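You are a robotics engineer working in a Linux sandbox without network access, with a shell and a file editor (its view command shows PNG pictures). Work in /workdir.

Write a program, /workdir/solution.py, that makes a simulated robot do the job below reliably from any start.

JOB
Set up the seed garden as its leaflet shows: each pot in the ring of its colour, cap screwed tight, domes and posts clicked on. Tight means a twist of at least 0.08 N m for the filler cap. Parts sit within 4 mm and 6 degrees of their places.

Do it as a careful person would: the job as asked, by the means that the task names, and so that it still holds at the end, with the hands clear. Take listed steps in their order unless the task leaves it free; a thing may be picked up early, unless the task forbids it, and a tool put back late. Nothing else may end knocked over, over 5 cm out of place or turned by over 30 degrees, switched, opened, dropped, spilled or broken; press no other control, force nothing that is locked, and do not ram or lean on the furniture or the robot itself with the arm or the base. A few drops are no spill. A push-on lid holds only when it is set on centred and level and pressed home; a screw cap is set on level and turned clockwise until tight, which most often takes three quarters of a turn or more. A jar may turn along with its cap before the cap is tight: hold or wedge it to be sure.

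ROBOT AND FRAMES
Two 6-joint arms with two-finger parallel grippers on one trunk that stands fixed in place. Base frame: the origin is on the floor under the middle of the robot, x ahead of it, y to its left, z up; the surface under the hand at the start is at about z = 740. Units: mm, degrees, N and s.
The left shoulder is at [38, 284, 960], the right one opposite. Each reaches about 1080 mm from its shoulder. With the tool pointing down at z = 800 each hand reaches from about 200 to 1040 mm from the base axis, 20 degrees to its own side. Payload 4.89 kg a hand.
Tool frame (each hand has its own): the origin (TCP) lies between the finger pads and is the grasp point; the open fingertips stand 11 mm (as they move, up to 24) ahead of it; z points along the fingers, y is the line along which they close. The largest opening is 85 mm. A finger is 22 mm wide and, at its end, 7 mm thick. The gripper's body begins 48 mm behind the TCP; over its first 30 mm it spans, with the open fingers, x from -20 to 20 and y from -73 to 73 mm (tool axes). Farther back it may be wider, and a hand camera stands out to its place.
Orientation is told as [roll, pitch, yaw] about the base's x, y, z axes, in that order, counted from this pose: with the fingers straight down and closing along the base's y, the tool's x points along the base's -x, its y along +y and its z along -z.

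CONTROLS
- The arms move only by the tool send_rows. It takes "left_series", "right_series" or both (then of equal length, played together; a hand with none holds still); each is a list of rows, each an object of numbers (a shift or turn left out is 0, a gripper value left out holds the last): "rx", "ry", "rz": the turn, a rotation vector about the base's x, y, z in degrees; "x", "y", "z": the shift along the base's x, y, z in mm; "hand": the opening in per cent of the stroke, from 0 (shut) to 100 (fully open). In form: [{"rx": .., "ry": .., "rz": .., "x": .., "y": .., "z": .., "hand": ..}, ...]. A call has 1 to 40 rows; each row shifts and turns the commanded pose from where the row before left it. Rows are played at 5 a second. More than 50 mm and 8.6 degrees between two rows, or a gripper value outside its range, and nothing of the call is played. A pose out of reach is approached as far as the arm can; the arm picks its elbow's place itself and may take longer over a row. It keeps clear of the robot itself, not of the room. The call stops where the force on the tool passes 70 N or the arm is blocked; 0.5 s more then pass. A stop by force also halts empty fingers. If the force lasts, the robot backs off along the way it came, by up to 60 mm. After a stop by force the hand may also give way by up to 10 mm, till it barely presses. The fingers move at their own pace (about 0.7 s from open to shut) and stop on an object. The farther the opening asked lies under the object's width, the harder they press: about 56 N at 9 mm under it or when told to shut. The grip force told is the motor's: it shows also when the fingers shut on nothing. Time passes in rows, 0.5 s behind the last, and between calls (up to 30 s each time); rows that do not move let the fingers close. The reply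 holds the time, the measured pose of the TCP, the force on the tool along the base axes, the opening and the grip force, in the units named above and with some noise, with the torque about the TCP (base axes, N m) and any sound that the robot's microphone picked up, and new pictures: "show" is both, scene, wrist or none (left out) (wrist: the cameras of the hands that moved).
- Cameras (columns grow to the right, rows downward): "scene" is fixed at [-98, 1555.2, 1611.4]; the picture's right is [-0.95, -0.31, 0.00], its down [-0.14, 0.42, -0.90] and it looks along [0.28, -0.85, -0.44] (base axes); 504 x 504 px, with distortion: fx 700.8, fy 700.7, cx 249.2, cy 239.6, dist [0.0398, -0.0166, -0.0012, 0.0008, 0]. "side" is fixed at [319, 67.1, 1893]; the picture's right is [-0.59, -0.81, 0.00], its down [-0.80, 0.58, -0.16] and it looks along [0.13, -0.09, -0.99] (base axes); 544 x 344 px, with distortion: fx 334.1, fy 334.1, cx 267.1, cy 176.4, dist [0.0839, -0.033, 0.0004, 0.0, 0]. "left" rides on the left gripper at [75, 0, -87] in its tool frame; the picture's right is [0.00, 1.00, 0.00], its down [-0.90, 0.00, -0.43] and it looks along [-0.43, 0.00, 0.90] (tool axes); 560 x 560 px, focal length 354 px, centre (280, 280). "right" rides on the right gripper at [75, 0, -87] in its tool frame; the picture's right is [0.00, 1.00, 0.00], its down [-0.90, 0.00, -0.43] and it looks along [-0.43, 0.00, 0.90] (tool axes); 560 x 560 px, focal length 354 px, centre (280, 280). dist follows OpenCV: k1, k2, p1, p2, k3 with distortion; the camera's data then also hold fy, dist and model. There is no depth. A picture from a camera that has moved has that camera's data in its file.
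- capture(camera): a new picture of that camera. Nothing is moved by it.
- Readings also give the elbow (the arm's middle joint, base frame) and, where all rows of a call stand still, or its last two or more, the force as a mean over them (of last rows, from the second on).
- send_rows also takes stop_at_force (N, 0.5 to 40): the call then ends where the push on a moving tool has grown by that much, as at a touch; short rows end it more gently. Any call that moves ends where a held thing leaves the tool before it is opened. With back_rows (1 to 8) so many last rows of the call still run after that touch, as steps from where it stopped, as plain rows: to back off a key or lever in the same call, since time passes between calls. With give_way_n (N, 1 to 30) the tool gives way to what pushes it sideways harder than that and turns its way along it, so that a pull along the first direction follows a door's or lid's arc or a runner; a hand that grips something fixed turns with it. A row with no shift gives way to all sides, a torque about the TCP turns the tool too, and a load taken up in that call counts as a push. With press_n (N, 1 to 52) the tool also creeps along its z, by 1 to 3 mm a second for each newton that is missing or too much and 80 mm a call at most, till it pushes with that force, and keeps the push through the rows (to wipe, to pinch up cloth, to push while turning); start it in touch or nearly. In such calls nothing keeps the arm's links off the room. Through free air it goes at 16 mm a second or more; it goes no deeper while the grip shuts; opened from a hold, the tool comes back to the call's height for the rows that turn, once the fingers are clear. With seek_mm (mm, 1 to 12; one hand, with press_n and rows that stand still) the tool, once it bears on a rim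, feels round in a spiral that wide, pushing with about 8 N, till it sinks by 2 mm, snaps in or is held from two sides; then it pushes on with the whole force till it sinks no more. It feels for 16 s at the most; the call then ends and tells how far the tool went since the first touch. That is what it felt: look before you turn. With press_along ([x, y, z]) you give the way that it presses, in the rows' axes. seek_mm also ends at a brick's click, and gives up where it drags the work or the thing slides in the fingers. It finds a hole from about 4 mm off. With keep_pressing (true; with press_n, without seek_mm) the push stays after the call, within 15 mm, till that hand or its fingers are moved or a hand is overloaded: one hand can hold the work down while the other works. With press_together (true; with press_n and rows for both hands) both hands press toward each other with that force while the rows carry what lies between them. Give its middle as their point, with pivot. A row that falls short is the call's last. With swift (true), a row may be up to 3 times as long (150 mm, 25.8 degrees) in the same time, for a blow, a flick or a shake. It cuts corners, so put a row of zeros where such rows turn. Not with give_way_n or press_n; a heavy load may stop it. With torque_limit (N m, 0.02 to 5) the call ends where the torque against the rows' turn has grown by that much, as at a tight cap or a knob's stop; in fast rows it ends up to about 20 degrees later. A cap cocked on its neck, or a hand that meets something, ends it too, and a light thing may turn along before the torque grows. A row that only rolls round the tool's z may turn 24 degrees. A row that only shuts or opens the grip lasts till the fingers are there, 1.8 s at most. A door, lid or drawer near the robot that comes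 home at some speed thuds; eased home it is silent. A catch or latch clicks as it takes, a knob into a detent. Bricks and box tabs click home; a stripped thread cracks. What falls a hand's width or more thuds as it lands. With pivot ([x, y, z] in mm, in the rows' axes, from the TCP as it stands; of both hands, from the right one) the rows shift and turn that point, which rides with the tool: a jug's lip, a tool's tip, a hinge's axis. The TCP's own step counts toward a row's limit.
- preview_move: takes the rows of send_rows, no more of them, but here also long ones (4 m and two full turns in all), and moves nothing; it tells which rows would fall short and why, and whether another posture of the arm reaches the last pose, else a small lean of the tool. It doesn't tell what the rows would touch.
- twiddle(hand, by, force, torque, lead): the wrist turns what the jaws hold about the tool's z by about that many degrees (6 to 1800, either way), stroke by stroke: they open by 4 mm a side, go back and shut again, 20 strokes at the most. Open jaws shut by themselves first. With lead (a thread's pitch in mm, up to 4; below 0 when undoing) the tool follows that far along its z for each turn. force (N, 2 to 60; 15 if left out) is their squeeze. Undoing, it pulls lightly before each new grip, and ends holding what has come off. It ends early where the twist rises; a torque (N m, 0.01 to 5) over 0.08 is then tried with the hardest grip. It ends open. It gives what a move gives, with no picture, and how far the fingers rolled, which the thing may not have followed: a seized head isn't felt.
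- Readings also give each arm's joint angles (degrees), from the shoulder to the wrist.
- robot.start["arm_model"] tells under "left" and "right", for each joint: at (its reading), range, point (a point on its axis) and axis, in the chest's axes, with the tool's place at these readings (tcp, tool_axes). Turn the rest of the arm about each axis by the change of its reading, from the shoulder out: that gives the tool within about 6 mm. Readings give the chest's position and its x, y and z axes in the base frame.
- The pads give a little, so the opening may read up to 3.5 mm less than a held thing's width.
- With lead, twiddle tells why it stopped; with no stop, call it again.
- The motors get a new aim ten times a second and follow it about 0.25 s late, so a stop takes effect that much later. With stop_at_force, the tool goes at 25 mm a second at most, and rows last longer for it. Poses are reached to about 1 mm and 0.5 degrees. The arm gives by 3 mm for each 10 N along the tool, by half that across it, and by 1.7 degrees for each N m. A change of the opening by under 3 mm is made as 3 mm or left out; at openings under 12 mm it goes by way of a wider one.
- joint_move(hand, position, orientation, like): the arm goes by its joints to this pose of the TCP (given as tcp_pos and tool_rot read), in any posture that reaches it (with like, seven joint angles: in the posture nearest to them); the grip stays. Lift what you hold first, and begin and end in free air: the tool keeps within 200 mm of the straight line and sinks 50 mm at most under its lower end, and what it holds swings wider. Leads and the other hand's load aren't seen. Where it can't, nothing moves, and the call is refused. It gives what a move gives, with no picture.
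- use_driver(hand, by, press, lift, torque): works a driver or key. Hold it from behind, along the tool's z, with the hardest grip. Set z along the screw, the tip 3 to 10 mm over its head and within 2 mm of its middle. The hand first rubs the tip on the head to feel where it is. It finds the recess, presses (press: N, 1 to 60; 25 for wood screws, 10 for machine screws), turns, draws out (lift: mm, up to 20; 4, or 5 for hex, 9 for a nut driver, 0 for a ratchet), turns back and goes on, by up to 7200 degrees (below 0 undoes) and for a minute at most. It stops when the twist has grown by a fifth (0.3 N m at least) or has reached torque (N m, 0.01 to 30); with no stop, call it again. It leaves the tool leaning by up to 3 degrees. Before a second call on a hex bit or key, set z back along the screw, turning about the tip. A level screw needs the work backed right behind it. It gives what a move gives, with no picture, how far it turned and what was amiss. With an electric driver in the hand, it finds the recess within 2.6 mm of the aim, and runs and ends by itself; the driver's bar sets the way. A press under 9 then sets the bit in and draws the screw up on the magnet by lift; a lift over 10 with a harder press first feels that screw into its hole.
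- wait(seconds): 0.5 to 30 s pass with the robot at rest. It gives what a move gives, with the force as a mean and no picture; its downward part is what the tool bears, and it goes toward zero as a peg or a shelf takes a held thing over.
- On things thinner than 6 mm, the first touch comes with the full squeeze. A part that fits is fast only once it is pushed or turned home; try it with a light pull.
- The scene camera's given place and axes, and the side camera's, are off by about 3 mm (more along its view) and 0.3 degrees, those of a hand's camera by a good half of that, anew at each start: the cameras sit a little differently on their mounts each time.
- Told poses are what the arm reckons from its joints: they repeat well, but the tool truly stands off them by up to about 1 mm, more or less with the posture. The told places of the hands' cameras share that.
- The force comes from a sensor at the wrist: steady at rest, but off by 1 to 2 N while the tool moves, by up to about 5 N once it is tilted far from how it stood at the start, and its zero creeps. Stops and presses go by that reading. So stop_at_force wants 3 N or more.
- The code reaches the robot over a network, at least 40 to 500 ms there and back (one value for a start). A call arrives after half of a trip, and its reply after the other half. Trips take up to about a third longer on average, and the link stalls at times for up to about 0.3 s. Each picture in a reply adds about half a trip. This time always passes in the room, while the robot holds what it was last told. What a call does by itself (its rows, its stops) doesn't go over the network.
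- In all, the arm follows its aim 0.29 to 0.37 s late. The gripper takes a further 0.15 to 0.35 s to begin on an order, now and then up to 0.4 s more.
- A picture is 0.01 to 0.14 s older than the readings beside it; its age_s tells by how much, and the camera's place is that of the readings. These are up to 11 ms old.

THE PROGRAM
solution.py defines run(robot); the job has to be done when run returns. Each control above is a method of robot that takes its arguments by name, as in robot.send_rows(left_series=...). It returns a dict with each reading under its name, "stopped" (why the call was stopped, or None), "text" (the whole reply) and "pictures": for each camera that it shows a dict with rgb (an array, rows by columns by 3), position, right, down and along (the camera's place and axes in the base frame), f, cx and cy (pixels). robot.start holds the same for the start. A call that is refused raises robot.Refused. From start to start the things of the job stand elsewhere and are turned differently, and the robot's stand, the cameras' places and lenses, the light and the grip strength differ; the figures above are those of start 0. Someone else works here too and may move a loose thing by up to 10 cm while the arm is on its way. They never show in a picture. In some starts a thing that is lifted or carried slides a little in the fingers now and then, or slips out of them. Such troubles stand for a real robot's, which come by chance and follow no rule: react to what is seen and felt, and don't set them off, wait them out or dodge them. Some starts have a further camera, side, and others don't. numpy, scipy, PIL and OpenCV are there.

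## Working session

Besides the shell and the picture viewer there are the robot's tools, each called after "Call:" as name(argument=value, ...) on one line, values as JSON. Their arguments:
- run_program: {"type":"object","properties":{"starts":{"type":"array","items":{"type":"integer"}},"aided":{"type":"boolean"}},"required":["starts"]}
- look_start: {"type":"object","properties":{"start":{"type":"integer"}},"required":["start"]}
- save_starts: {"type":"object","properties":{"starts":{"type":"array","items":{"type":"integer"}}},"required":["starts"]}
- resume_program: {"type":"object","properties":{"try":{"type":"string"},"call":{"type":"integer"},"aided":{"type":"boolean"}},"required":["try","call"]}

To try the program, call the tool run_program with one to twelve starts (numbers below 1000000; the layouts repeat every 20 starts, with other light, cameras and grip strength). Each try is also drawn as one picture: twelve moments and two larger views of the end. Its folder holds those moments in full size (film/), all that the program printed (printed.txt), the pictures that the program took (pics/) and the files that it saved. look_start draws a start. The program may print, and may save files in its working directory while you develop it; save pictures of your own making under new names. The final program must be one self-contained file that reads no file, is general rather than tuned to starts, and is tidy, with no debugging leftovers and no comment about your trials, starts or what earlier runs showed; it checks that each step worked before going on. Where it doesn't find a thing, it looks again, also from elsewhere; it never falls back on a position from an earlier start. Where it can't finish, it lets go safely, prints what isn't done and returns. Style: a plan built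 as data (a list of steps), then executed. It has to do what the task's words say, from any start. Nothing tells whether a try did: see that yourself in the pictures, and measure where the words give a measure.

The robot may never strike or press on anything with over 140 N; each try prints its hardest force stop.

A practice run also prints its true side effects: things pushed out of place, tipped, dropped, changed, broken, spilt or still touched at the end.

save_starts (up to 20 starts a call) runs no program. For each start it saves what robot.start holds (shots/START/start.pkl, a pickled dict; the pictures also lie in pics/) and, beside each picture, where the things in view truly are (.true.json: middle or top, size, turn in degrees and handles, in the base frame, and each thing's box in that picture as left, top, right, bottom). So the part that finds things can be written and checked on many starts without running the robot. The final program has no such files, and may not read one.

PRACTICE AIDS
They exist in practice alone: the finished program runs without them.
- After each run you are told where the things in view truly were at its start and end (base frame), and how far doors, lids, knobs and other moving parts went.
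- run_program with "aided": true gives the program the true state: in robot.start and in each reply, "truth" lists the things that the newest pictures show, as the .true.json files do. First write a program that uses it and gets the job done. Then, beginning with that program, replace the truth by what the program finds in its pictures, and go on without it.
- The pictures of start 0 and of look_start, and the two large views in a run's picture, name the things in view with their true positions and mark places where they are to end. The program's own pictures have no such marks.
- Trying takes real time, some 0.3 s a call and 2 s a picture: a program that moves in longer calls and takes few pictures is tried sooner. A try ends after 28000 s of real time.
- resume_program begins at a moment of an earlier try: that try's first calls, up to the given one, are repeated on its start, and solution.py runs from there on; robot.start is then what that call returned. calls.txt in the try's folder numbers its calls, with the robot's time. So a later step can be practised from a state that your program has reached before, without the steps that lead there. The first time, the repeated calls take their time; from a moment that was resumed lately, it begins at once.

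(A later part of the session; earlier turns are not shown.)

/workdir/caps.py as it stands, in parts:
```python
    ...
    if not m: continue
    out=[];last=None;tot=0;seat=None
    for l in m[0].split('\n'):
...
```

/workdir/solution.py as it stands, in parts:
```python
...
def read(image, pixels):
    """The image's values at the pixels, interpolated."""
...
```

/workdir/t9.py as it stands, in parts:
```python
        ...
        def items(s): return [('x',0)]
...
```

```bash
cd /workdir && sed -n 1,75p src/p2_arm.py; grep -n "^CAP \|^CAP=\|^DECK\|^NECK\|^HANDLE\|^TANK\|^SLEEVE\|^RINGS\|^PADS\|def fingertips\|^YAW_LIMIT" -A3 src/p1_vision.py | head -90
```

```text
# ---------------------------------------------------------------------------- arms

DOWN = turn(y=180)
STILL = [{"x": 0.0}]
STROKE = 85.3
PADS = 12    # their middle lies so far ahead of the TCP
YAW_LIMIT = 136


class Mishap(Exception):
    """Something went otherwise than planned, so that the step has to be taken up afresh."""


def pointing(yaw, pitch=0.0):
    return turn(z=yaw) @ turn(y=pitch) @ DOWN


def yaw_of(tool):
    """The tool's turn about the vertical, apart from its lean."""
    *_, z, w = Rotation.from_matrix((tool @ DOWN)[:3, :3]).as_quat()
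    return float((np.degrees(2 * np.arctan2(z, w)) + 180) % 360 - 180)


def swung(tool, angle, roll=0):
    """The pose rolled about the middle of the hand's pads, and swung round the line between them."""
    return tool @ shift(z=PADS) @ turn(x=roll) @ turn(y=angle) @ shift(z=-PADS)


def above(pose, height):
    return shift(z=height) @ pose


def at_height(pose, z):
    return above(pose, z - pose[2, 3])


def jaws(opening):
    return {} if opening is None else {"hand": float(np.clip(100 * opening / STROKE, 0, 100))}


class Arm:
    """One arm: its readings, the pose that it was last told, its camera and what it holds."""

    def __init__(self, robot, side):
        self.robot, self.side = robot, side
        self.outward = 1 if side == "left" else -1
        self.rig, self.calibrated = Rig(np.eye(4)), False
        self.load, self.in_hand = None, None  # the part in the fingers and its pose in the tool frame
        self.clicked = False
        self.note(robot.start)
        self.aim = self.tool
        picture = robot.start["pictures"][side]
        axes = Rotation.from_matrix(np.array([picture["right"], picture["down"], picture["along"]]).T)
        self.rig.mount = inverse(self.tool) @ shift(*picture["position"]) @ turn(*axes.as_rotvec(degrees=True))

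    @property
    def tool(self):
        return self.rig.tool(self.reading)

    def note(self, reply):
        side = self.side
        attitude = Rotation.from_euler("xyz", reply[f"{side}_tool_rot"], degrees=True).as_rotvec(degrees=True)
        self.reading = shift(*reply[f"{side}_tcp_pos"]) @ turn(*attitude) @ DOWN
        self.opening, self.grip_force = reply[f"{side}_grip_width"], reply[f"{side}_grasp_force"]
        self.clicked |= any(line.startswith("heard") and ("snap" in line or "click" in line)
                            for line in reply["text"].splitlines())
        if self.load:
            self.load.pose = self.tool @ self.in_hand
        return reply

    def grips(self, part):
        return self.grip_force > 1.2 and abs(self.opening - part.width + 2) < 5

245:RINGS = dict(zip(RING_COLOURS, [(-99, -20), (-33, -20), (33, -20), (99, -20)]))
246:SLEEVE, NECK, HANDLE = (-66, 34), (66, 34), (0, 31)
247-PEGS = [(157, -20), (-157, -20)]
248-
249:TANK = Shape("tank", 75, 175, [
250-    Frame(74.5, 139.6, 59.7, 16, "light"), Frame(74.5, 136.6, 56.7, 14, "dark"),
251-    Frame(74.5, 139.6, 59.7, 16, "sage"), Frame(2, 140, 60, 16, "sage"),
252-    Rim(33.3, 17.3, "light", 0, SLEEVE), Rim(33.3, 13.9, "dark", 0, SLEEVE),
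--
267:DECK = Shape("deck", 10.5, 155, [
268-    *[Rim(10.5, 25.4, colour, 0, ring) for colour, ring in RINGS.items()],
269-    Frame(10.4, 143.1, 63.1, 18, "light"), Rim(10.5, 7.4, "dark", 0, SLEEVE), Rim(21.5, 10.2, "dark", 0, NECK)],
270-    [Box((-143, 143), (-63, 63), (7.5, 10.5)), Box((-136, 136), (-56, 56), (0, 7.5)),
--
283:CAP = Shape("cap", 15.5, 17, [
284-    Rim(14.8, 16.9, "sage", -1), Rim(14.8, 16.9, "light", 1), Rim(0, 16.8, "any", 1)],
285-    [Cone(0, 17, 15, 17, cue="sage")])
286-
--
313:def fingertips(opening):
314-    """How far the fingertips stand ahead of the TCP."""
315-    return 24.0 - 13.0 * (max(opening - 10, 0) / 75) ** 2
316-
```

```bash
cd /workdir && sed -i 's/out=\[\];last=None;tot=0;seat=None/out=[];last=None;tot=0;seat=None;fin=(0,0)/' caps.py && python3 caps.py 50 33 34 35 36 37 29 25 2>&1 | cut -c1-200; W=210 ./lg.sh 50_612 2 2 | head -90; sed -n 265,286p src/p1_vision.py
```

```text
025_10 touch +3.3 35:+3.3>+2.9(m0.1) 195:+3.4>+1.9(m0.2) 355:+2.2>+0.5(m0.1) 515:+0.7>-1.0(m0.1) 520:-0.6>-0.7!(m0.1) | 520 +0.0 T0.00
025_11 MISHAP MISHAP MISHAP MISHAP MISHAP MISHAP | 0 +0.0 T0.00
025_12 touch +2.9 124:+2.9>+1.9(m0.1) 284:+2.0>+0.4(m0.2) 443:+1.3>-0.3(m0.1) 524:+0.3>-0.3!(m0.1) | 524 +0.0 T0.00
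025_13 touch +2.6 36:+2.6>+2.2(m0.1) 196:+2.2>+1.1(m0.1) 356:+1.1>-0.6(m0.1) 516:-0.1>-1.5(m0.1) 522:-1.1>-1.2!(m0.1) | 522 +0.0 T0.00
025_14 touch +2.8 36:+2.8>+1.5(m0.0) 196:+1.4>+0.4(m0.1) 356:+1.6>+0.1(m0.1) 516:+0.4>-0.8(m0.0) 524:-0.5>-0.5!(m0.1) | 524 +0.0 T0.00
025_15 touch +2.5 40:+2.5>+2.2(m0.2) 200:+2.6>+0.8(m0.2) 360:+0.9>-0.7(m0.2) 519:-0.3>-1.6(m0.1) 523:-1.5>-1.5!(m0.1) | 523 +0.0 T0.00
025_16 touch +3.3 124:+3.3>+2.5(m0.1) 284:+2.9>+1.7(m0.0) 444:+1.8>+0.7(m0.1) 524:+1.1>+0.6!(m0.1) MISHAP MISHAP MISHAP MISHAP MISHAP MISHAP | 524 +0.0 T0.00
025_17 touch +2.2 124:+2.2>+0.9(m0.1) 284:+1.1>-0.2(m0.1) 444:+0.4>-1.0(m0.1) 526:-0.6>-1.3!(m0.0) | 526 +0.0 T0.00
029_10 touch +5.1 36:+5.1>+4.8(m0.2) 196:+3.9>+2.3(m0.1) 356:+2.2>+1.0(m0.1) 516:+1.3>+0.0(m0.1) 523:-0.8>-0.8!(m0.0) | 527 -0.9 T0.13
029_11 touch +3.1 124:+3.1>+2.0(m0.2) 284:+2.7>+1.3(m0.2) 444:+1.3>+0.0(m0.1) 524:-0.4>-1.0!(m0.2) | 531 -1.0 T0.15
029_14 touch +2.2 36:+2.2>+2.0(m0.1) 195:+0.8>-0.7(m0.1) 355:-0.2>-1.7(m0.1) 515:-1.4>-2.9(m0.1) 527:-3.2>-3.3!(m0.1) | 532 -3.4 T0.16
029_15 touch +3.2 39:+3.2>+2.9(m0.2) 199:+3.0>+1.7(m0.1) 359:+2.1>+0.7(m0.1) 519:+0.5>-0.9(m0.2) 527:-1.0>-1.0!(m0.1) | 532 -1.1 T0.16
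029_16 touch +2.6 124:+2.6>+1.3(m0.1) 284:+1.4>-0.1(m0.1) 444:-0.5>-2.0(m0.1) 528:-1.9>-3.6!(m0.2) | 529 -3.6 T0.19
029_17 MISHAP 124:+4.1>+2.7(m0.1) 284:+1.8>+0.0(m0.0) 444:-0.4>-1.8(m0.0) 521:-1.9>-2.6!(m0.0) | 522 -2.7 T0.11
029_18 touch +1.8 36:+1.8>+1.4(m0.2) 196:+3.6>+2.2(m0.1) 356:+2.1>+0.7(m0.2) 516:+1.0>-0.4(m0.1) 528:-0.9>-1.0!(m0.1) | 529 -1.1 T0.15
029_19 MISHAP 32:+3.1>+2.8(m0.1) 192:+3.3>+2.1(m0.1) 352:+2.4>+0.7(m0.3) 511:+0.8>-0.7(m0.1) 525:-1.3>-1.4!(m0.1) | 529 -1.4 T0.13
033_200 touch +2.2 124:+2.2>+1.4(m0.2) 284:+2.3>+1.0(m0.3) 444:+1.2>-0.5(m0.1) 524:+0.0>-0.7!(m0.1) | 528 -0.7 T0.12
033_221 touch +2.8 124:+2.8>+1.9(m0.1) 284:+1.8>+0.5(m0.2) 444:+1.4>+0.0(m0.1) 524:+0.0>-0.7!(m0.1) | 526 -0.7 T0.11
033_242 touch +3.2 124:+3.2>+1.3(m0.1) 284:+1.7>+0.3(m0.1) 443:-0.3>-1.5(m0.0) 520:-1.4>-2.1!(m0.1) | 523 -2.1 T0.17
033_263 touch +3.0 36:+3.0>+0.3(m0.6) 90:+0.8>-0.4!(m0.1) MISHAP 108:+5.9>+5.8(m0.2) 268:+6.1>+3.4(m0.6) 404:+3.8>+0.9!(m0.0) | 423 +0.3 T0.20
033_284 touch +3.2 36:+3.2>+2.8(m0.2) 196:+1.3>+0.2(m0.3) 356:+0.1>-1.3(m0.3) 516:-1.5>-2.9(m0.2) 524:-3.1>-3.2!(m0.1) | 526 -3.3 T0.12
033_305 touch +2.2 124:+2.2>+0.7(m0.1) 283:+0.5>-1.0(m0.2) 443:-0.5>-1.7(m0.1) 527:-1.7>-2.5!(m0.0) | 531 -2.6 T0.14
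033_326 touch +2.8 36:+2.8>+2.3(m0.1) 195:+3.1>+1.7(m0.1) 355:+1.4>+0.2(m0.1) 515:-0.2>-1.4(m0.1) 527:-1.2>-1.8!(m0.1) | 532 -1.9 T0.17
033_347 touch +2.9 36:+2.9>+2.6(m0.1) 196:+3.6>+2.0(m0.2) 356:+1.2>-0.1(m0.1) 516:+0.4>-0.8(m0.2) 528:-1.3>-1.4!(m0.0) | 532 -1.5 T0.14
033_368 touch +2.4 124:+2.4>+0.3(m0.1) 284:+0.9>-0.6(m0.0) 444:-0.4>-1.9(m0.1) 525:-2.1>-2.8!(m0.0) | 529 -2.8 T0.13
033_389 touch +2.6 124:+2.6>+1.4(m0.1) 284:+1.7>+0.4(m0.1) 443:+1.0>-0.4(m0.1) 527:-1.0>-1.7!(m0.0) | 532 -1.8 T0.13
033_410 touch +2.9 36:+2.9>-2.0(m0.2) 196:-1.6>-3.1(m0.1) 220:-3.7>-4.0!(m0.0) | 227 -4.1 T0.17
034_12  | 0 +0.0 T0.00
034_16  | 0 +0.0 T0.00
034_3  | 0 +0.0 T0.00
034_4  | 0 +0.0 T0.00
034_9 MISHAP | 0 +0.0 T0.00
035_10 touch +3.0 36:+3.0>+2.7(m0.1) 196:+2.4>+0.0(m0.2) 356:+3.1>+0.6(m0.2) 515:+2.1>+0.4(m0.2) 524:+2.8>+2.8!(m0.1) | 528 +2.7 T0.12
035_3 touch +3.0 40:+3.0>+2.6(m0.1) 200:+2.3>+1.1(m0.1) 360:+2.8>+1.4(m0.1) 518:+2.1>+0.9!(m0.1) | 528 +0.8 T0.12
035_4 touch +2.0 36:+2.0>+1.6(m0.2) 196:+2.6>+1.3(m0.1) 356:+3.2>+1.9(m0.1) 516:+2.9>+1.3(m0.1) 525:+2.4>+2.3!(m0.1) | 529 +2.2 T0.14
036_10 touch +3.6 36:+3.6>+3.3(m0.0) 196:+2.2>+0.0(m0.1) 356:+2.4>+1.0(m0.1) 499:+2.4>-1.9!(m0.1) MISHAP MISHAP MISHAP MISHAP MISHAP MISHAP MISHAP | 520 +34.6 T-0.03
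036_3 touch +3.1 36:+3.1>+2.8(m0.1) 196:+2.9>+1.5(m0.1) 205:+2.7>-2.2!(m0.1) 377:+3.0>+1.5(m0.1) 521:+2.7>+1.6!(m0.0) | 526 +1.5 T0.16
036_7 touch +2.5 36:+2.5>+2.2(m0.2) 196:+2.6>+1.1(m0.2) 356:+2.7>-1.4(m0.5) 507:+2.4>+1.3!(m0.1) | 516 +1.2 T0.15
037_10 touch +3.2 36:+3.2>+2.9(m0.1) 196:+2.6>+1.4(m0.1) 356:+2.6>+1.0(m0.1) 515:+2.2>+0.9(m0.1) 525:+2.6>+2.5!(m0.1) | 530 +2.5 T0.10
037_12 touch +3.2 124:+3.2>+1.9(m0.2) 284:+2.3>+0.9(m0.2) 444:+2.8>+1.6(m0.1) 525:+2.5>+1.7!(m0.1) | 531 +1.7 T0.09
037_16 touch +3.9 124:+3.9>+3.0(m0.1) 284:+2.7>+1.3(m0.1) 443:+2.9>+1.4(m0.1) 508:+2.2>+1.7!(m0.0) | 515 +1.6 T0.00
050_612 touch +3.2 124:+3.2>+2.2(m0.1) 284:+1.5>+0.2(m0.2) 389:+2.4>-0.9!(m0.1) MISHAP 435:+1.2>+0.9(m0.1) 509:+3.0>+2.3!(m0.1) | 516 +2.2 T0.08
050_613 touch +2.4 36:+2.4>+2.1(m0.0) 195:+2.7>+1.4(m0.1) 355:+2.8>+1.2(m0.0) 515:+2.7>+1.4(m0.1) 528:+3.2>+3.1!(m0.1) | 531 +3.1 T0.14
050_615 touch +3.3 40:+3.3>+3.0(m0.1) 200:+2.3>+0.7(m0.1) 360:+2.7>+1.0(m0.2) 520:+2.6>+1.5(m0.1) 524:+2.4>+2.4!(m0.1) | 531 +2.3 T0.11
050_623 touch +2.0 36:+2.0>+1.7(m0.1) 196:+3.0>+1.4(m0.0) 356:+2.2>+0.7(m0.1) 516:+2.7>+1.2(m0.1) 528:+3.2>+3.1!(m0.1) | 531 +3.0 T0.09
== step 2 cap -> deck  (call 81, real 215s)
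  #83 t173 l 14 [54.0] -> [570.0 300.6 949.1] [0.4 0.1 0.0] F[-0.1 -0.1 0.1] T[0.040 -0.060 -0.010] w54.3 g0.1 
     follow cap [84] 0.85 [567.3 301.5 751.4] h0.0 l0.0 d[-2.4 0.9 0.0] 
  #86 t182 l 30 {saf: 6} -> [568.1 301.6 807.3] [-0.1 -0.1 0.0] F[0.1 -0.3 -0.1] T[0.020 0.010 0.010] w54.3 g0.1 
     follow cap [84, 87] 0.86 [567.4 301.2 751.4] h0.0 l0.0 d[0.0 -0.3 0.0] 
  #88 t185 l 9 {saf: 6} -> [567.3 301.3 776.3] [-0.1 0.0 0.0] F[-0.6 -0.1 0.1] T[0.030 -0.090 0.000] w54.3 g0.1 
  #89 t187 l 3 [22.0] -> [567.4 301.3 776.5] [-0.1 -0.1 0.0] F[-0.4 -0.3 0.2] T[0.030 -0.060 0.000] w34.1 g50.8 
     follow deck [93] 1.00 [726.0 67.9 819.6] h-91.9 l0.0 d[0.2 0.0 0.0] 
     load cap [93] 0.66 [790.8 31.0 905.6] h42.7 l0.3 d[-0.3 0.1 0.1] in hand [-0.2 0.0 25.2] [-0.1 -0.0 -0.0]
  #96 t199 l 3 {saf: 6} -> [757.8 0.2 888.3] [-0.1 -0.3 43.4] F[0.0 -0.3 0.2] T[0.020 -0.010 0.010] w34.1 g50.8 
     load cap [97] 0.68 [758.2 0.6 862.9] h43.4 l0.2 d[-0.2 0.0 0.2] in hand [-0.4 0.1 25.4] [-0.1 -0.0 -0.0]
  #101 t205 l 13 {saf: 5} -> [757.7 0.2 860.2] [-0.4 0.0 43.4] F[-0.3 -0.6 0.3] T[0.090 -0.050 0.010] w34.1 g50.8 row 9: TOUCH
  #105 t216 l 31 {'press_n': 5, 'press_along': [0, 0, -1], 'torque_limit': 0.085} -> [757.9 0.5 859.2] [-0.1 0.0 -80.7] F[0.0 -0.4 3.8] T[0.060 0.020 0.020] w34.1 g51.0 
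  #106 t218 l 3 [44.0] -> [757.9 0.7 857.2] [-0.1 0.0 -80.7] F[-0.1 -0.4 1.1] T[0.040 -0.020 0.000] w43.6 g0.1 
     follow deck [108] 0.99 [726.2 67.3 819.6] h-91.9 l0.0 d[0.1 -0.6 0.0] 
  #110 t229 l 6 {saf: 6} -> [757.7 0.5 859.2] [0.1 -0.2 81.8] F[-0.2 -0.4 0.4] T[0.050 -0.030 0.020] w43.6 g0.2 
  #111 t231 l 3 [22.0] -> [757.7 0.7 858.5] [0.1 -0.2 81.8] F[0.0 -0.3 0.6] T[0.020 0.000 0.000] w32.8 g49.9 
  #115 t244 l 40 {'press_n': 10, 'press_along': [0, 0, -1], 'torque_limit': 0.085} -> [758.2 0.0 857.2] [0.4 -0.3 -77.9] F[1.4 -1.2 9.2] T[0.050 0.150 0.010] w32.8 g50.1 
  #116 t246 l 3 [44.0] -> [758.4 -0.1 857.2] [0.3 -0.3 -77.8] F[-0.1 -0.2 0.1] T[0.060 0.000 0.000] w43.6 g0.1 
     follow deck [119] 0.99 [726.4 67.0 819.6] h-91.8 l0.0 d[0.2 -0.3 0.0] 
  #121 t258 l 6 {saf: 6} -> [758.9 -0.3 859.4] [-0.2 0.1 82.0] F[-0.5 -0.3 0.7] T[0.040 -0.070 0.010] w43.6 g0.0 
  #122 t260 l 3 [22.0] -> [758.9 -0.4 859.4] [-0.2 0.1 82.0] F[-0.0 -0.2 0.6] T[0.030 -0.050 0.000] w33.7 g51.0 
  #126 t273 l 40 {'press_n': 10, 'press_along': [0, 0, -1], 'torque_limit': 0.085} -> [759.9 1.3 856.1] [-0.7 0.0 -23.3] F[-0.6 -0.5 1.1] T[0.010 -0.090 -0.010] w33.2 g50.3 row 27: the torque grew by the amount
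  #127 t274 l 2 {'press_n': 12, 'press_along': [0, 0, -1], 'keep_pressing': True} -> [759.9 1.4 856.0] [-0.8 -0.1 -24.6] F[-4.0 2.1 15.0] T[-0.020 0.090 0.060] w33.2 g50.3 
  #131 t280 l 2 {'press_n': 12, 'press_along': [0, 0, -1], 'keep_pressing': True} -> [760.1 1.4 856.0] [-0.9 -0.1 -26.0] F[-3.3 1.8 11.3] T[-0.200 0.000 0.080] w33.2 g50.5 
  #135 t285 l 2 {'press_n': 12, 'press_along': [0, 0, -1], 'keep_pressing': True} -> [760.2 1.4 856.0] [-1.0 -0.1 -27.4] F[-2.4 1.6 11.9] T[-0.050 0.130 0.070] w33.2 g50.8 
  #139 t290 l 2 {'press_n': 12, 'press_along': [0, 0, -1], 'keep_pressing': True} -> [760.3 1.4 856.0] [-1.0 -0.1 -28.8] F[-2.7 1.7 11.4] T[-0.170 0.100 0.080] w33.2 g50.8 
  #143 t296 l 2 {'press_n': 12, 'press_along': [0, 0, -1], 'keep_pressing': True} -> [760.4 1.5 856.0] [-1.0 0.0 -30.5] F[-2.9 2.0 12.5] T[-0.020 0.140 0.070] w33.2 g50.7 
  #147 t301 l 2 {'press_n': 12, 'press_along': [0, 0, -1], 'keep_pressing': True} -> [760.7 1.6 855.8] [-1.2 0.0 -32.0] F[-2.3 1.1 12.7] T[0.010 0.190 0.100] w33.2 g50.8 
  #151 t306 l 2 {'press_n': 12, 'press_along': [0, 0, -1], 'keep_pressing': True} -> [760.8 1.6 855.8] [-1.2 -0.1 -33.1] F[-2.3 1.1 12.7] T[-0.200 0.330 0.220] w33.2 g50.5 
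  #155 t313 l 7 {'press_n': 3, 'press_along': [0, 0, -1]} -> [760.7 1.5 855.8] [-1.1 0.0 -33.2] F[-0.2 0.3 4.5] T[-0.230 0.200 0.150] w33.2 g50.3 
  #156 t315 l 3 [44.0] -> [760.5 1.3 855.2] [-0.5 0.2 -33.8] F[-0.3 -0.2 1.5] T[0.080 -0.040 -0.010] w43.6 g0.8 
     follow deck [158] 0.24 [728.8 66.9 819.6] h-91.5 l0.0 d[2.4 -0.1 0.0] 
== again deck
     follow deck [162] 0.72 [729.0 66.1 819.6] h-90.4 l0.0 d[2.7 -1.1 0.0] 
     sits deck [162, 159] 0.86 [728.1 66.2 823.6] h-90.6 l3.2 d[-0.9 0.0 4.0] 
     hold lean 0 [] hand tilt 3 yaw -91 room 14
  #164 t327 l 10 [32.0] -> [761.2 66.0 978.8] [-3.3 -0.4 -90.6] F[-0.3 -0.4 0.3] T[0.040 -0.090 0.010] w31.7 g0.0 
     follow deck [165] 0.90 [727.8 66.4 823.6] h-90.5 l3.2 d[-0.3 0.2 0.0] 
  #167 t335 l 18 {saf: 6} -> [761.3 65.8 895.2] [-3.5 0.1 -90.6] F[-0.3 -0.3 0.4] T[0.050 -0.050 0.010] w31.7 g0.1 
     follow deck [165, 168] 0.87 [727.8 66.4 823.6] h-90.5 l3.2 d[-0.1 -0.0 0.0] 
  #169 t339 l 11 {saf: 6} -> [761.0 65.8 859.2] [-3.4 0.1 -90.6] F[-0.2 -0.5 0.4] T[0.070 -0.030 0.000] w31.7 g0.0 
  #170 t341 l 3 [0.0] -> [760.9 65.8 859.3] [-3.5 0.1 -90.4] F[-0.7 -0.6 0.4] T[0.070 -0.050 0.070] w12.1 g50.5 
     follow tank [174] 0.83 [730.3 66.4 751.4] h-88.7 l0.0 d[1.2 0.3 0.0] 
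     load deck [174] 0.85 [751.9 -25.4 1000.9] h-0.3 l0.3 d[-0.3 0.7 -0.1] in hand [-0.0 -30.1 37.6] [-0.2 -0.2 -0.0]
     load deck [177] 0.86 [730.6 66.6 876.0] h-88.7 l0.5 d[0.0 0.0 0.1] in hand [0.0 -30.0 37.7] [-0.1 -0.3 -0.0]
  #180 t360 l 25 {saf: 5} -> [761.2 66.7 857.3] [0.1 0.2 -88.6] F[-0.9 -0.6 0.7] T[0.100 -0.180 0.010] w12.1 g50.9 row 23: TOUCH
  #181 t362 l 3 [22.0] -> [761.2 66.6 857.4] [0.1 0.2 -88.6] F[-0.7 -0.4 0.7] T[0.010 -0.090 0.000] w22.0 g0.1 
     sits deck [186, 183] 0.95 [731.1 66.3 819.9] h-88.6 l0.0 d[0.9 -0.2 0.3] 
     sits deck [186] 0.98 [731.2 66.2 819.6] h-88.7 l0.0 d[0.9 -0.3 0.0] 
  MISHAP the cap is not surely tight
== step 2 cap -> deck  (call 186, real 610s)
     follow deck [190] 0.99 [731.5 66.0 819.6] h-88.7 l0.0 d[0.3 -0.2 0.0] 
     sits cap [190, 187] 0.91 [766.9 0.7 831.5] h-88.7 l0.0 d[-0.1 -0.1 0.1] 
     sits cap [190] 0.87 [767.0 0.5 831.4] h-88.7 l0.0 d[0.0 -0.2 0.0] 
  #192 t376 l 8 [54.0] -> [766.9 0.7 977.2] [0.1 -0.1 -43.7] F[-0.4 -0.2 0.6] T[0.040 -0.050 0.000] w53.9 g0.0 
     follow cap [193] 0.85 [766.9 1.1 831.4] h-88.7 l0.0 d[-0.1 0.6 0.0] 
  #195 t383 l 19 {saf: 6} -> [767.0 1.3 889.3] [0.1 -0.1 -43.7] F[0.0 -0.1 0.5] T[-0.010 0.000 0.000] w53.9 g0.0 
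     follow cap [193, 196] 0.84 [766.8 1.2 831.4] h-88.7 l0.0 d[-0.1 0.1 0.0] 
  #197 t387 l 10 {saf: 6} -> [767.0 1.3 857.9] [0.1 -0.1 -43.7] F[-0.5 0.1 0.3] T[-0.020 -0.080 0.010] w53.9 g0.1 
  #198 t389 l 3 [22.0] -> [767.1 1.3 858.2] [0.1 -0.1 -43.7] F[-0.1 -0.0 0.6] T[0.010 -0.030 0.000] w33.7 g51.0 
  #202 t396 l 9 {'press_n': 5, 'press_along': [0, 0, -1], 'torque_limit': 0.085} -> [767.0 1.3 857.9] [0.2 -0.1 -79.8] F[-0.5 0.1 3.9] T[0.050 0.020 0.040] w33.7 g50.6 
  #203 t398 l 3 [44.0] -> [767.1 1.5 855.2] [0.1 -0.1 -79.8] F[-0.4 -0.1 1.5] T[0.010 -0.060 0.010] w44.4 g0.0 
     follow deck [205] 0.99 [731.8 66.4 819.6] h-88.7 l0.0 d[0.2 0.4 0.0] 
  #207 t408 l 6 {saf: 6} -> [766.9 1.2 859.7] [-0.1 0.2 82.1] F[-0.5 -0.2 1.1] T[0.030 -0.100 0.010] w44.4 g0.0 
  #208 t410 l 3 [22.0] -> [766.9 1.2 860.0] [-0.1 0.2 82.1] F[-0.5 -0.2 1.3] T[0.010 -0.100 0.010] w33.7 g50.4 
  #212 t419 l 40 {'press_n': 10, 'press_along': [0, 0, -1], 'torque_limit': 0.085} -> [766.9 1.2 859.3] [0.0 0.0 8.1] F[-0.4 0.0 1.0] T[0.010 -0.080 -0.090] w33.7 g50.6 row 19: the torque grew by the amount ask
  #213 t420 l 2 {'press_n': 12, 'press_along': [0, 0, -1], 'keep_pressing': True} -> [766.8 1.2 859.3] [0.0 0.0 7.1] F[-4.3 1.5 15.4] T[0.080 0.040 0.110] w33.7 g50.6 
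  #217 t426 l 2 {'press_n': 12, 'press_along': [0, 0, -1], 'keep_pressing': True} -> [766.9 1.1 859.3] [0.0 -0.1 5.6] F[-2.8 1.4 12.1] T[0.000 0.060 0.110] w33.7 g50.9 
  #221 t431 l 2 {'press_n': 12, 'press_along': [0, 0, -1], 'keep_pressing': True} -> [766.9 1.1 859.3] [0.0 -0.2 4.3] F[-2.6 1.0 11.7] T[0.030 0.060 0.110] w33.7 g50.6 
  #225 t436 l 2 {'press_n': 12, 'press_along': [0, 0, -1], 'keep_pressing': True} -> [767.0 1.1 859.2] [0.0 -0.2 2.8] F[-3.1 0.4 11.5] T[0.110 0.020 0.120] w33.7 g50.3 
  #229 t442 l 2 {'press_n': 12, 'press_along': [0, 0, -1], 'keep_pressing': True} -> [767.0 1.1 859.2] [0.0 -0.2 1.4] F[-1.9 0.9 11.6] T[0.040 0.150 0.140] w33.7 g50.5 
  #233 t448 l 7 {'press_n': 3, 'press_along': [0, 0, -1]} -> [767.3 1.1 859.2] [0.0 0.1 1.1] F[-1.4 0.1 4.3] T[0.070 -0.060 0.080] w33.7 g50.5 
  #234 t450 l 3 [44.0] -> [767.1 1.3 857.8] [0.0 0.1 1.1] F[-0.3 -0.2 1.0] T[0.010 -0.070 0.010] w43.6 g0.1 
== again deck
     follow deck [239] 1.00 [730.9 66.2 819.6] h-88.2 l0.0 d[0.0 -0.4 0.0] 
     sits deck [239, 236] 0.94 [731.0 66.2 819.9] h-88.1 l0.1 d[0.2 -0.0 0.3] 
     sits deck [239] 1.00 [730.9 66.2 819.6] h-88.2 l0.0 d[0.0 -0.0 0.0] 
     sits deck [243, 240] 0.99 [730.9 66.2 819.6] h-88.2 l0.4 d[0.0 -0.0 -0.0] 
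     sits deck [243] 0.99 [731.1 66.1 819.6] h-88.2 l0.0 d[0.3 -0.1 0.0] 
     follow deck [247] 0.99 [731.2 66.1 819.6] h-88.2 l0.0 d[0.1 -0.0 0.0] 
     sits cap [247, 244] 0.89 [767.2 1.2 831.2] h-88.2 l0.0 d[-0.1 -0.0 -0.2] 
     sits cap [247] 0.81 [767.2 1.2 831.4] h-88.2 l0.0 d[-0.1 -0.0 0.0] 
LEAFLET = carry(shift(y=162) @ turn(x=-20), Box((-300, 300), (0, 0), (0, 220)).points())   # in the tank's frame

DECK = Shape("deck", 10.5, 155, [
    *[Rim(10.5, 25.4, colour, 0, ring) for colour, ring in RINGS.items()],
    Frame(10.4, 143.1, 63.1, 18, "light"), Rim(10.5, 7.4, "dark", 0, SLEEVE), Rim(21.5, 10.2, "dark", 0, NECK)],
    [Box((-143, 143), (-63, 63), (7.5, 10.5)), Box((-136, 136), (-56, 56), (0, 7.5)),
     Box((-28, 28), (25, 37), (10.5, 31)), Cone(10.5, 14, 21.5, 14, NECK)], round=False)

BAR = Shape("lamp bar", 14, 172, [
    Frame(14, 120.1, 10, 2, "sage"), Frame(13.9, 171.1, 20, 10, "light"),
    *8 * [Frame(14, 120.1, 10, 2, "dark", sides=2)], *[Rim(14, 4.8, "dark", 0, (x, 0)) for x, _ in PEGS]],
    [Box((-171, 171), (-20, 20), (0, 14))], round=False)

FLOAT = Shape("float", 79, 13, [
    Rim(77.3, 5, "red", -1), Flank(69, 5, 76, 5, "red"), Rim(68, 5, "red", 1), Flank(24, 5, 65, 5, "any"),
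    Rim(18.5, 13.1, "light"), Flank(3, 13.1, 16, 13.1, "any"), Rim(1, 13.1, "any", 1)],
    [Cone(0, 13, 18.5, 13), Cone(18.5, 5, 68, 5), Cone(68, 5, 79, 5, cue="red")])

CAP = Shape("cap", 15.5, 17, [
    Rim(14.8, 16.9, "sage", -1), Rim(14.8, 16.9, "light", 1), Rim(0, 16.8, "any", 1)],
    [Cone(0, 17, 15, 17, cue="sage")])
```

```bash
cd /workdir && cat > probe.py <<'EOF'
def run(robot):
    s = robot.start
    print(*[l for l in s["text"].split("\n") if not l.startswith(("right", "chest", "left_joint", "left_elbow", "picture")) and l.strip()], sep=" | ")
    r = robot.capture(camera="scene"); r2 = robot.capture(camera="left")
    seen = set()
    for t in r.get("truth", []) + r2.get("truth", []):
        if any(k in t["name"] for k in ("deck", "tank", "cap", "float")) and t["name"] not in seen:
            seen.add(t["name"]); print({k: v for k, v in t.items() if k in ("name", "centre", "tilt", "turn", "yaw", "turned")})
EOF
cp probe.py solution.py
```

```text
(no output)
```

Call:
resume_program(try="052_start714", call=99, aided=true)

```text
start 714: the program ran to its end; ended at 194 s after 2 calls; force stops 0; side effects: sowing cap is still touched; picture: runs/053_start714/film.png
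truly, at the start (base frame, mm): garden tank middle [533.0, 29.0, 787.0], turned -89.0 degrees; level float middle [585.0, 257.0, 790.0], turned -89.0 degrees; grow deck middle [469.0, 373.0, 765.0], turned 1.0 degrees; green net pot middle [513.0, -207.0, 780.0], turned -89.0 degrees; seed sponge middle [362.0, -278.0, 783.0], turned -89.0 degrees; purple net pot middle [361.0, -208.0, 780.0], turned -89.0 degrees; seed sponge middle [438.0, -277.0, 783.0], turned -89.0 degrees; yellow net pot middle [589.0, -206.0, 780.0], turned -89.0 degrees; seed sponge middle [514.0, -277.0, 783.0], turned -89.0 degrees; orange net pot middle [437.0, -207.0, 780.0], turned -89.0 degrees; seed sponge middle [590.0, -276.0, 783.0], turned -89.0 degrees; lamp bar middle [383.0, 27.0, 757.0], turned -89.0 degrees; filler cap middle [365.0, 255.0, 758.0], turned -89.0 degrees; sprouting dome middle [363.0, -348.0, 765.0], turned -89.0 degrees; sprouting dome middle [439.0, -347.0, 765.0], turned -89.0 degrees; sprouting dome middle [515.0, -347.0, 765.0], turned -89.0 degrees
truly, at the end (base frame, mm): garden tank middle [533.0, 29.0, 787.0], turned -89.0 degrees; level float middle [567.0, 95.0, 812.0], turned -44.0 degrees; grow deck middle [533.0, 28.0, 833.0], turned -89.0 degrees; green net pot middle [513.0, -207.0, 780.0], turned -89.0 degrees; seed sponge middle [362.0, -278.0, 783.0], turned -89.0 degrees; purple net pot middle [361.0, -208.0, 780.0], turned -89.0 degrees; seed sponge middle [438.0, -277.0, 783.0], turned -89.0 degrees; yellow net pot middle [589.0, -206.0, 780.0], turned -89.0 degrees; seed sponge middle [514.0, -277.0, 783.0], turned -89.0 degrees; orange net pot middle [437.0, -207.0, 780.0], turned -89.0 degrees; seed sponge middle [590.0, -276.0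, 783.0], turned -89.0 degrees; lamp bar middle [383.0, 27.0, 757.0], turned -89.0 degrees; filler cap middle [568.0, -37.0, 853.0], turned -133.0 degrees; sprouting dome middle [363.0, -348.0, 765.0], turned -89.0 degrees; sprouting dome middle [439.0, -347.0, 765.0], turned -89.0 degrees; sprouting dome middle [515.0, -347.0, 765.0], turned -89.0 degrees
time_s: 193.1 | left_tcp_pos: [568.5, -36.9, 870.3] | left_tool_rot: [0.2, 0.6, -43.9] | left_force: [0.0, -0.2, -0.8] | left_mean force: [-0.08, -0.12, -0.71] | left_wrist_torque: [0.03, -0.01, 0.02] | left_grip_width: 34.0 | left_grasp_force: 57.3 | left joints allow a turn about the tool's z of: [160.0, -180.0]
{'name': 'garden tank', 'centre': [533.0, 29.0, 787.0], 'yaw': -89.0, 'tilt': 0}
{'name': 'level float', 'centre': [567.0, 95.0, 812.0], 'yaw': -44.0, 'tilt': 0}
{'name': 'grow deck', 'centre': [533.0, 28.0, 833.0], 'yaw': -89.0, 'tilt': 0}
{'name': 'filler cap', 'centre': [568.0, -37.0, 853.0], 'yaw': -133.0, 'tilt': 1}
```

Call:
resume_program(try="052_start714", call=104, aided=true)

```text
start 714: the program ran to its end; ended at 202 s after 2 calls; force stops 0; side effects: sowing cap is still touched; picture: runs/054_start714/film.png
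truly, at the start (base frame, mm): garden tank middle [533.0, 29.0, 787.0], turned -89.0 degrees; level float middle [585.0, 257.0, 790.0], turned -89.0 degrees; grow deck middle [469.0, 373.0, 765.0], turned 1.0 degrees; green net pot middle [513.0, -207.0, 780.0], turned -89.0 degrees; seed sponge middle [362.0, -278.0, 783.0], turned -89.0 degrees; purple net pot middle [361.0, -208.0, 780.0], turned -89.0 degrees; seed sponge middle [438.0, -277.0, 783.0], turned -89.0 degrees; yellow net pot middle [589.0, -206.0, 780.0], turned -89.0 degrees; seed sponge middle [514.0, -277.0, 783.0], turned -89.0 degrees; orange net pot middle [437.0, -207.0, 780.0], turned -89.0 degrees; seed sponge middle [590.0, -276.0, 783.0], turned -89.0 degrees; lamp bar middle [383.0, 27.0, 757.0], turned -89.0 degrees; filler cap middle [365.0, 255.0, 758.0], turned -89.0 degrees; sprouting dome middle [363.0, -348.0, 765.0], turned -89.0 degrees; sprouting dome middle [439.0, -347.0, 765.0], turned -89.0 degrees; sprouting dome middle [515.0, -347.0, 765.0], turned -89.0 degrees
truly, at the end (base frame, mm): garden tank middle [533.0, 29.0, 787.0], turned -89.0 degrees; level float middle [567.0, 95.0, 812.0], turned -44.0 degrees; grow deck middle [533.0, 28.0, 833.0], turned -89.0 degrees; green net pot middle [513.0, -207.0, 780.0], turned -89.0 degrees; seed sponge middle [362.0, -278.0, 783.0], turned -89.0 degrees; purple net pot middle [361.0, -208.0, 780.0], turned -89.0 degrees; seed sponge middle [438.0, -277.0, 783.0], turned -89.0 degrees; yellow net pot middle [589.0, -206.0, 780.0], turned -89.0 degrees; seed sponge middle [514.0, -277.0, 783.0], turned -89.0 degrees; orange net pot middle [437.0, -207.0, 780.0], turned -89.0 degrees; seed sponge middle [590.0, -276.0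, 783.0], turned -89.0 degrees; lamp bar middle [383.0, 27.0, 757.0], turned -89.0 degrees; filler cap middle [568.0, -38.0, 842.0], turned -134.0 degrees; sprouting dome middle [363.0, -348.0, 765.0], turned -89.0 degrees; sprouting dome middle [439.0, -347.0, 765.0], turned -89.0 degrees; sprouting dome middle [515.0, -347.0, 765.0], turned -89.0 degrees
time_s: 201.1 | left_tcp_pos: [568.0, -37.8, 858.5] | left_tool_rot: [0.2, 0.5, -44.4] | left_force: [0.3, 0.1, -0.3] | left_mean force: [0.26, 0.02, -0.3] | left_wrist_torque: [-0.03, -0.04, 0.0] | left_grip_width: 34.0 | left_grasp_force: 57.3
{'name': 'garden tank', 'centre': [533.0, 29.0, 787.0], 'yaw': -89.0, 'tilt': 0}
{'name': 'level float', 'centre': [567.0, 95.0, 812.0], 'yaw': -44.0, 'tilt': 0}
{'name': 'grow deck', 'centre': [533.0, 28.0, 833.0], 'yaw': -89.0, 'tilt': 0}
{'name': 'filler cap', 'centre': [568.0, -38.0, 842.0], 'yaw': -134.0, 'tilt': 0}
```

Call:
resume_program(try="052_start714", call=105, aided=true)

```text
start 714: the program ran to its end; ended at 205 s after 2 calls; force stops 0; side effects: sowing cap is still touched; picture: runs/055_start714/film.png
truly, at the start (base frame, mm): garden tank middle [533.0, 29.0, 787.0], turned -89.0 degrees; level float middle [585.0, 257.0, 790.0], turned -89.0 degrees; grow deck middle [469.0, 373.0, 765.0], turned 1.0 degrees; green net pot middle [513.0, -207.0, 780.0], turned -89.0 degrees; seed sponge middle [362.0, -278.0, 783.0], turned -89.0 degrees; purple net pot middle [361.0, -208.0, 780.0], turned -89.0 degrees; seed sponge middle [438.0, -277.0, 783.0], turned -89.0 degrees; yellow net pot middle [589.0, -206.0, 780.0], turned -89.0 degrees; seed sponge middle [514.0, -277.0, 783.0], turned -89.0 degrees; orange net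 pot middle [437.0, -207.0, 780.0], turned -89.0 degrees; seed sponge middle [590.0, -276.0, 783.0], turned -89.0 degrees; lamp bar middle [383.0, 27.0, 757.0], turned -89.0 degrees; filler cap middle [365.0, 255.0, 758.0], turned -89.0 degrees; sprouting dome middle [363.0, -348.0, 765.0], turned -89.0 degrees; sprouting dome middle [439.0, -347.0, 765.0], turned -89.0 degrees; sprouting dome middle [515.0, -347.0, 765.0], turned -89.0 degrees
truly, at the end (base frame, mm): garden tank middle [533.0, 29.0, 787.0], turned -89.0 degrees; level float middle [567.0, 95.0, 812.0], turned -44.0 degrees; grow deck middle [533.0, 28.0, 833.0], turned -89.0 degrees; green net pot middle [513.0, -207.0, 780.0], turned -89.0 degrees; seed sponge middle [362.0, -278.0, 783.0], turned -89.0 degrees; purple net pot middle [361.0, -208.0, 780.0], turned -89.0 degrees; seed sponge middle [438.0, -277.0, 783.0], turned -89.0 degrees; yellow net pot middle [589.0, -206.0, 780.0], turned -89.0 degrees; seed sponge middle [514.0, -277.0, 783.0], turned -89.0 degrees; orange net pot middle [437.0, -207.0, 780.0], turned -89.0 degrees; seed sponge middle [590.0, -276.0, 783.0], turned -89.0 degrees; lamp bar middle [383.0, 27.0, 757.0], turned -89.0 degrees; filler cap middle [568.0, -38.0, 841.0], turned -170.0 degrees; sprouting dome middle [363.0, -348.0, 765.0], turned -89.0 degrees; sprouting dome middle [439.0, -347.0, 765.0], turned -89.0 degrees; sprouting dome middle [515.0, -347.0, 765.0], turned -89.0 degrees
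time_s: 203.8 | left_tcp_pos: [568.3, -37.6, 858.2] | left_tool_rot: [0.2, 0.4, -80.3] | left_force: [-0.4, 0.5, 3.8] | left_wrist_torque: [-0.01, -0.01, 0.03] | left_grip_width: 34.0 | left_grasp_force: 57.9 | left joints allow a turn about the tool's z of: [120.0, -220.0]
{'name': 'garden tank', 'centre': [533.0, 29.0, 787.0], 'yaw': -89.0, 'tilt': 0}
{'name': 'level float', 'centre': [567.0, 95.0, 812.0], 'yaw': -44.0, 'tilt': 0}
{'name': 'grow deck', 'centre': [533.0, 28.0, 833.0], 'yaw': -89.0, 'tilt': 0}
{'name': 'filler cap', 'centre': [568.0, -38.0, 841.0], 'yaw': -170.0, 'tilt': 0}
```

Call:
resume_program(try="052_start714", call=106, aided=true)

```text
start 714: the program ran to its end; ended at 207 s after 2 calls; force stops 0; side effects: sowing deck is still touched; picture: runs/056_start714/film.png
truly, at the start (base frame, mm): garden tank middle [533.0, 29.0, 787.0], turned -89.0 degrees; level float middle [585.0, 257.0, 790.0], turned -89.0 degrees; grow deck middle [469.0, 373.0, 765.0], turned 1.0 degrees; green net pot middle [513.0, -207.0, 780.0], turned -89.0 degrees; seed sponge middle [362.0, -278.0, 783.0], turned -89.0 degrees; purple net pot middle [361.0, -208.0, 780.0], turned -89.0 degrees; seed sponge middle [438.0, -277.0, 783.0], turned -89.0 degrees; yellow net pot middle [589.0, -206.0, 780.0], turned -89.0 degrees; seed sponge middle [514.0, -277.0, 783.0], turned -89.0 degrees; orange net pot middle [437.0, -207.0, 780.0], turned -89.0 degrees; seed sponge middle [590.0, -276.0, 783.0], turned -89.0 degrees; lamp bar middle [383.0, 27.0, 757.0], turned -89.0 degrees; filler cap middle [365.0, 255.0, 758.0], turned -89.0 degrees; sprouting dome middle [363.0, -348.0, 765.0], turned -89.0 degrees; sprouting dome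 middle [439.0, -347.0, 765.0], turned -89.0 degrees; sprouting dome middle [515.0, -347.0, 765.0], turned -89.0 degrees
truly, at the end (base frame, mm): garden tank middle [538.0, 33.0, 787.0], turned -98.0 degrees; level float middle [586.0, 93.0, 813.0], turned -54.0 degrees; grow deck middle [547.0, 34.0, 840.0], turned -100.0 degrees; green net pot middle [513.0, -207.0, 780.0], turned -89.0 degrees; seed sponge middle [362.0, -278.0, 783.0], turned -89.0 degrees; purple net pot middle [361.0, -208.0, 780.0], turned -89.0 degrees; seed sponge middle [438.0, -277.0, 783.0], turned -89.0 degrees; yellow net pot middle [589.0, -206.0, 780.0], turned -89.0 degrees; seed sponge middle [514.0, -277.0, 783.0], turned -89.0 degrees; orange net pot middle [437.0, -207.0, 780.0], turned -89.0 degrees; seed sponge middle [590.0, -276.0, 783.0], turned -89.0 degrees; lamp bar middle [383.0, 27.0, 757.0], turned -89.0 degrees; filler cap middle [568.0, -38.0, 848.0], turned -164.0 degrees; sprouting dome middle [363.0, -348.0, 765.0], turned -89.0 degrees; sprouting dome middle [439.0, -347.0, 765.0], turned -89.0 degrees; sprouting dome middle [515.0, -347.0, 765.0], turned -89.0 degrees
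time_s: 206.1 | left_tcp_pos: [568.2, -37.6, 858.3] | left_tool_rot: [0.2, 0.4, -80.3] | left_force: [-0.5, 0.4, 0.1] | left_mean force: [-0.59, 0.36, 0.34] | left_wrist_torque: [-0.04, -0.09, -0.02] | left_grip_width: 43.5 | left_grasp_force: 0.1 | left joints allow a turn about the tool's z of: [120.0, -220.0]
{'name': 'garden tank', 'centre': [538.0, 33.0, 787.0], 'yaw': -98.0, 'tilt': 0}
{'name': 'level float', 'centre': [586.0, 93.0, 813.0], 'yaw': -54.0, 'tilt': 10}
{'name': 'grow deck', 'centre': [547.0, 34.0, 840.0], 'yaw': -100.0, 'tilt': 2}
{'name': 'filler cap', 'centre': [568.0, -38.0, 848.0], 'yaw': -164.0, 'tilt': 2}
```

```bash
cd /workdir && cat > probe.py <<'EOF'
def show(robot, tag, s):
    r = robot.capture(camera="scene")
    T = {t["name"].split()[-1]: t for t in r.get("truth", [])}
    print(tag, s["time_s"], s["left_tcp_pos"], s["left_tool_rot"], s["left_force"], s["left_wrist_torque"], s["left_grip_width"], s["left_grasp_force"], s["stopped"],
          [l for l in s["text"].split("\n") if l.startswith("heard")],
          *[(k, T[k]["centre"], T[k]["yaw"], T[k]["tilt"]) for k in ("deck", "cap") if k in T])
def run(robot):
    S = [{"x": 0.0}]
    show(robot, "wait", robot.wait(seconds=0.5))
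    show(robot, "wait", robot.wait(seconds=3))
    show(robot, "open", robot.send_rows(left_series=[{"hand": 44 / .853}] + 2 * S))
EOF
cp probe.py solution.py
```

```text
(no output)
```

Call:
resume_program(try="052_start714", call=105, aided=true)

```text
start 714: the program ran to its end; ended at 213 s after 6 calls; force stops 0; side effects: none; picture: runs/057_start714/film.png
truly, at the start (base frame, mm): garden tank middle [533.0, 29.0, 787.0], turned -89.0 degrees; level float middle [585.0, 257.0, 790.0], turned -89.0 degrees; grow deck middle [469.0, 373.0, 765.0], turned 1.0 degrees; green net pot middle [513.0, -207.0, 780.0], turned -89.0 degrees; seed sponge middle [362.0, -278.0, 783.0], turned -89.0 degrees; purple net pot middle [361.0, -208.0, 780.0], turned -89.0 degrees; seed sponge middle [438.0, -277.0, 783.0], turned -89.0 degrees; yellow net pot middle [589.0, -206.0, 780.0], turned -89.0 degrees; seed sponge middle [514.0, -277.0, 783.0], turned -89.0 degrees; orange net pot middle [437.0, -207.0, 780.0], turned -89.0 degrees; seed sponge middle [590.0, -276.0, 783.0], turned -89.0 degrees; lamp bar middle [383.0, 27.0, 757.0], turned -89.0 degrees; filler cap middle [365.0, 255.0, 758.0], turned -89.0 degrees; sprouting dome middle [363.0, -348.0, 765.0], turned -89.0 degrees; sprouting dome middle [439.0, -347.0, 765.0], turned -89.0 degrees; sprouting dome middle [515.0, -347.0, 765.0], turned -89.0 degrees
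truly, at the end (base frame, mm): garden tank middle [533.0, 29.0, 787.0], turned -89.0 degrees; level float middle [567.0, 95.0, 812.0], turned -44.0 degrees; grow deck middle [533.0, 27.0, 833.0], turned -89.0 degrees; green net pot middle [513.0, -207.0, 780.0], turned -89.0 degrees; seed sponge middle [362.0, -278.0, 783.0], turned -89.0 degrees; purple net pot middle [361.0, -208.0, 780.0], turned -89.0 degrees; seed sponge middle [438.0, -277.0, 783.0], turned -89.0 degrees; yellow net pot middle [589.0, -206.0, 780.0], turned -89.0 degrees; seed sponge middle [514.0, -277.0, 783.0], turned -89.0 degrees; orange net pot middle [437.0, -207.0, 780.0], turned -89.0 degrees; seed sponge middle [590.0, -276.0, 783.0], turned -89.0 degrees; lamp bar middle [383.0, 27.0, 757.0], turned -89.0 degrees; filler cap middle [568.0, -38.0, 841.0], turned -170.0 degrees; sprouting dome middle [363.0, -348.0, 765.0], turned -89.0 degrees; sprouting dome middle [439.0, -347.0, 765.0], turned -89.0 degrees; sprouting dome middle [515.0, -347.0, 765.0], turned -89.0 degrees
wait 205.1 [568.3, -37.6, 858.2] [0.2, 0.4, -80.3] [-0.7, 0.7, 4.0] [-0.03, -0.04, 0.02] 34.0 58.2 None [] ('deck', [533.0, 28.0, 833.0], -89.0, 0) ('cap', [568.0, -38.0, 841.0], -170.0, 0)
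wait 209.3 [568.3, -37.7, 858.2] [0.2, 0.4, -80.3] [-0.3, 0.5, 3.9] [-0.03, 0.01, 0.02] 34.0 57.4 None [] ('deck', [533.0, 27.0, 833.0], -89.0, 0) ('cap', [568.0, -38.0, 841.0], -170.0, 0)
open 212.1 [568.3, -37.7, 858.2] [0.2, 0.4, -80.3] [-0.2, 0.3, -0.5] [-0.03, -0.05, 0.01] 43.5 0.1 None [] ('deck', [533.0, 27.0, 833.0], -89.0, 0) ('cap', [568.0, -38.0, 841.0], -170.0, 0)
```

```bash
cd /workdir && python3 - <<'EOF'
s = open('probe.py').read()
s = s[:s.index('def run')] + '''def run(robot):
    S = [{"x": 0.0}]
    show(robot, "open", robot.send_rows(left_series=[{"hand": 100 * 44 / 85.3}] + 2 * S))
    z0 = 858.2
    for i in range(25):
        r = robot.send_rows(left_series=[{"hand": 100 * 22 / 85.3}] + 2 * S)
        r = robot.send_rows(left_series=[{"rz": 4.0 * (-1) ** i}] * 3, press_n=5, press_along=[0, 0, -1], torque_limit=0.085)
        show(robot, f"open{i}", robot.send_rows(left_series=[{"hand": 100 * 44 / 85.3}] + 2 * S))
'''
s = s.replace('s["left_force"], s["left_wrist_torque"], s["left_grip_width"], s["left_grasp_force"], s["stopped"],', '')
open('probe.py', 'w').write(s)
EOF
cp probe.py solution.py
```

```text
(no output)
```

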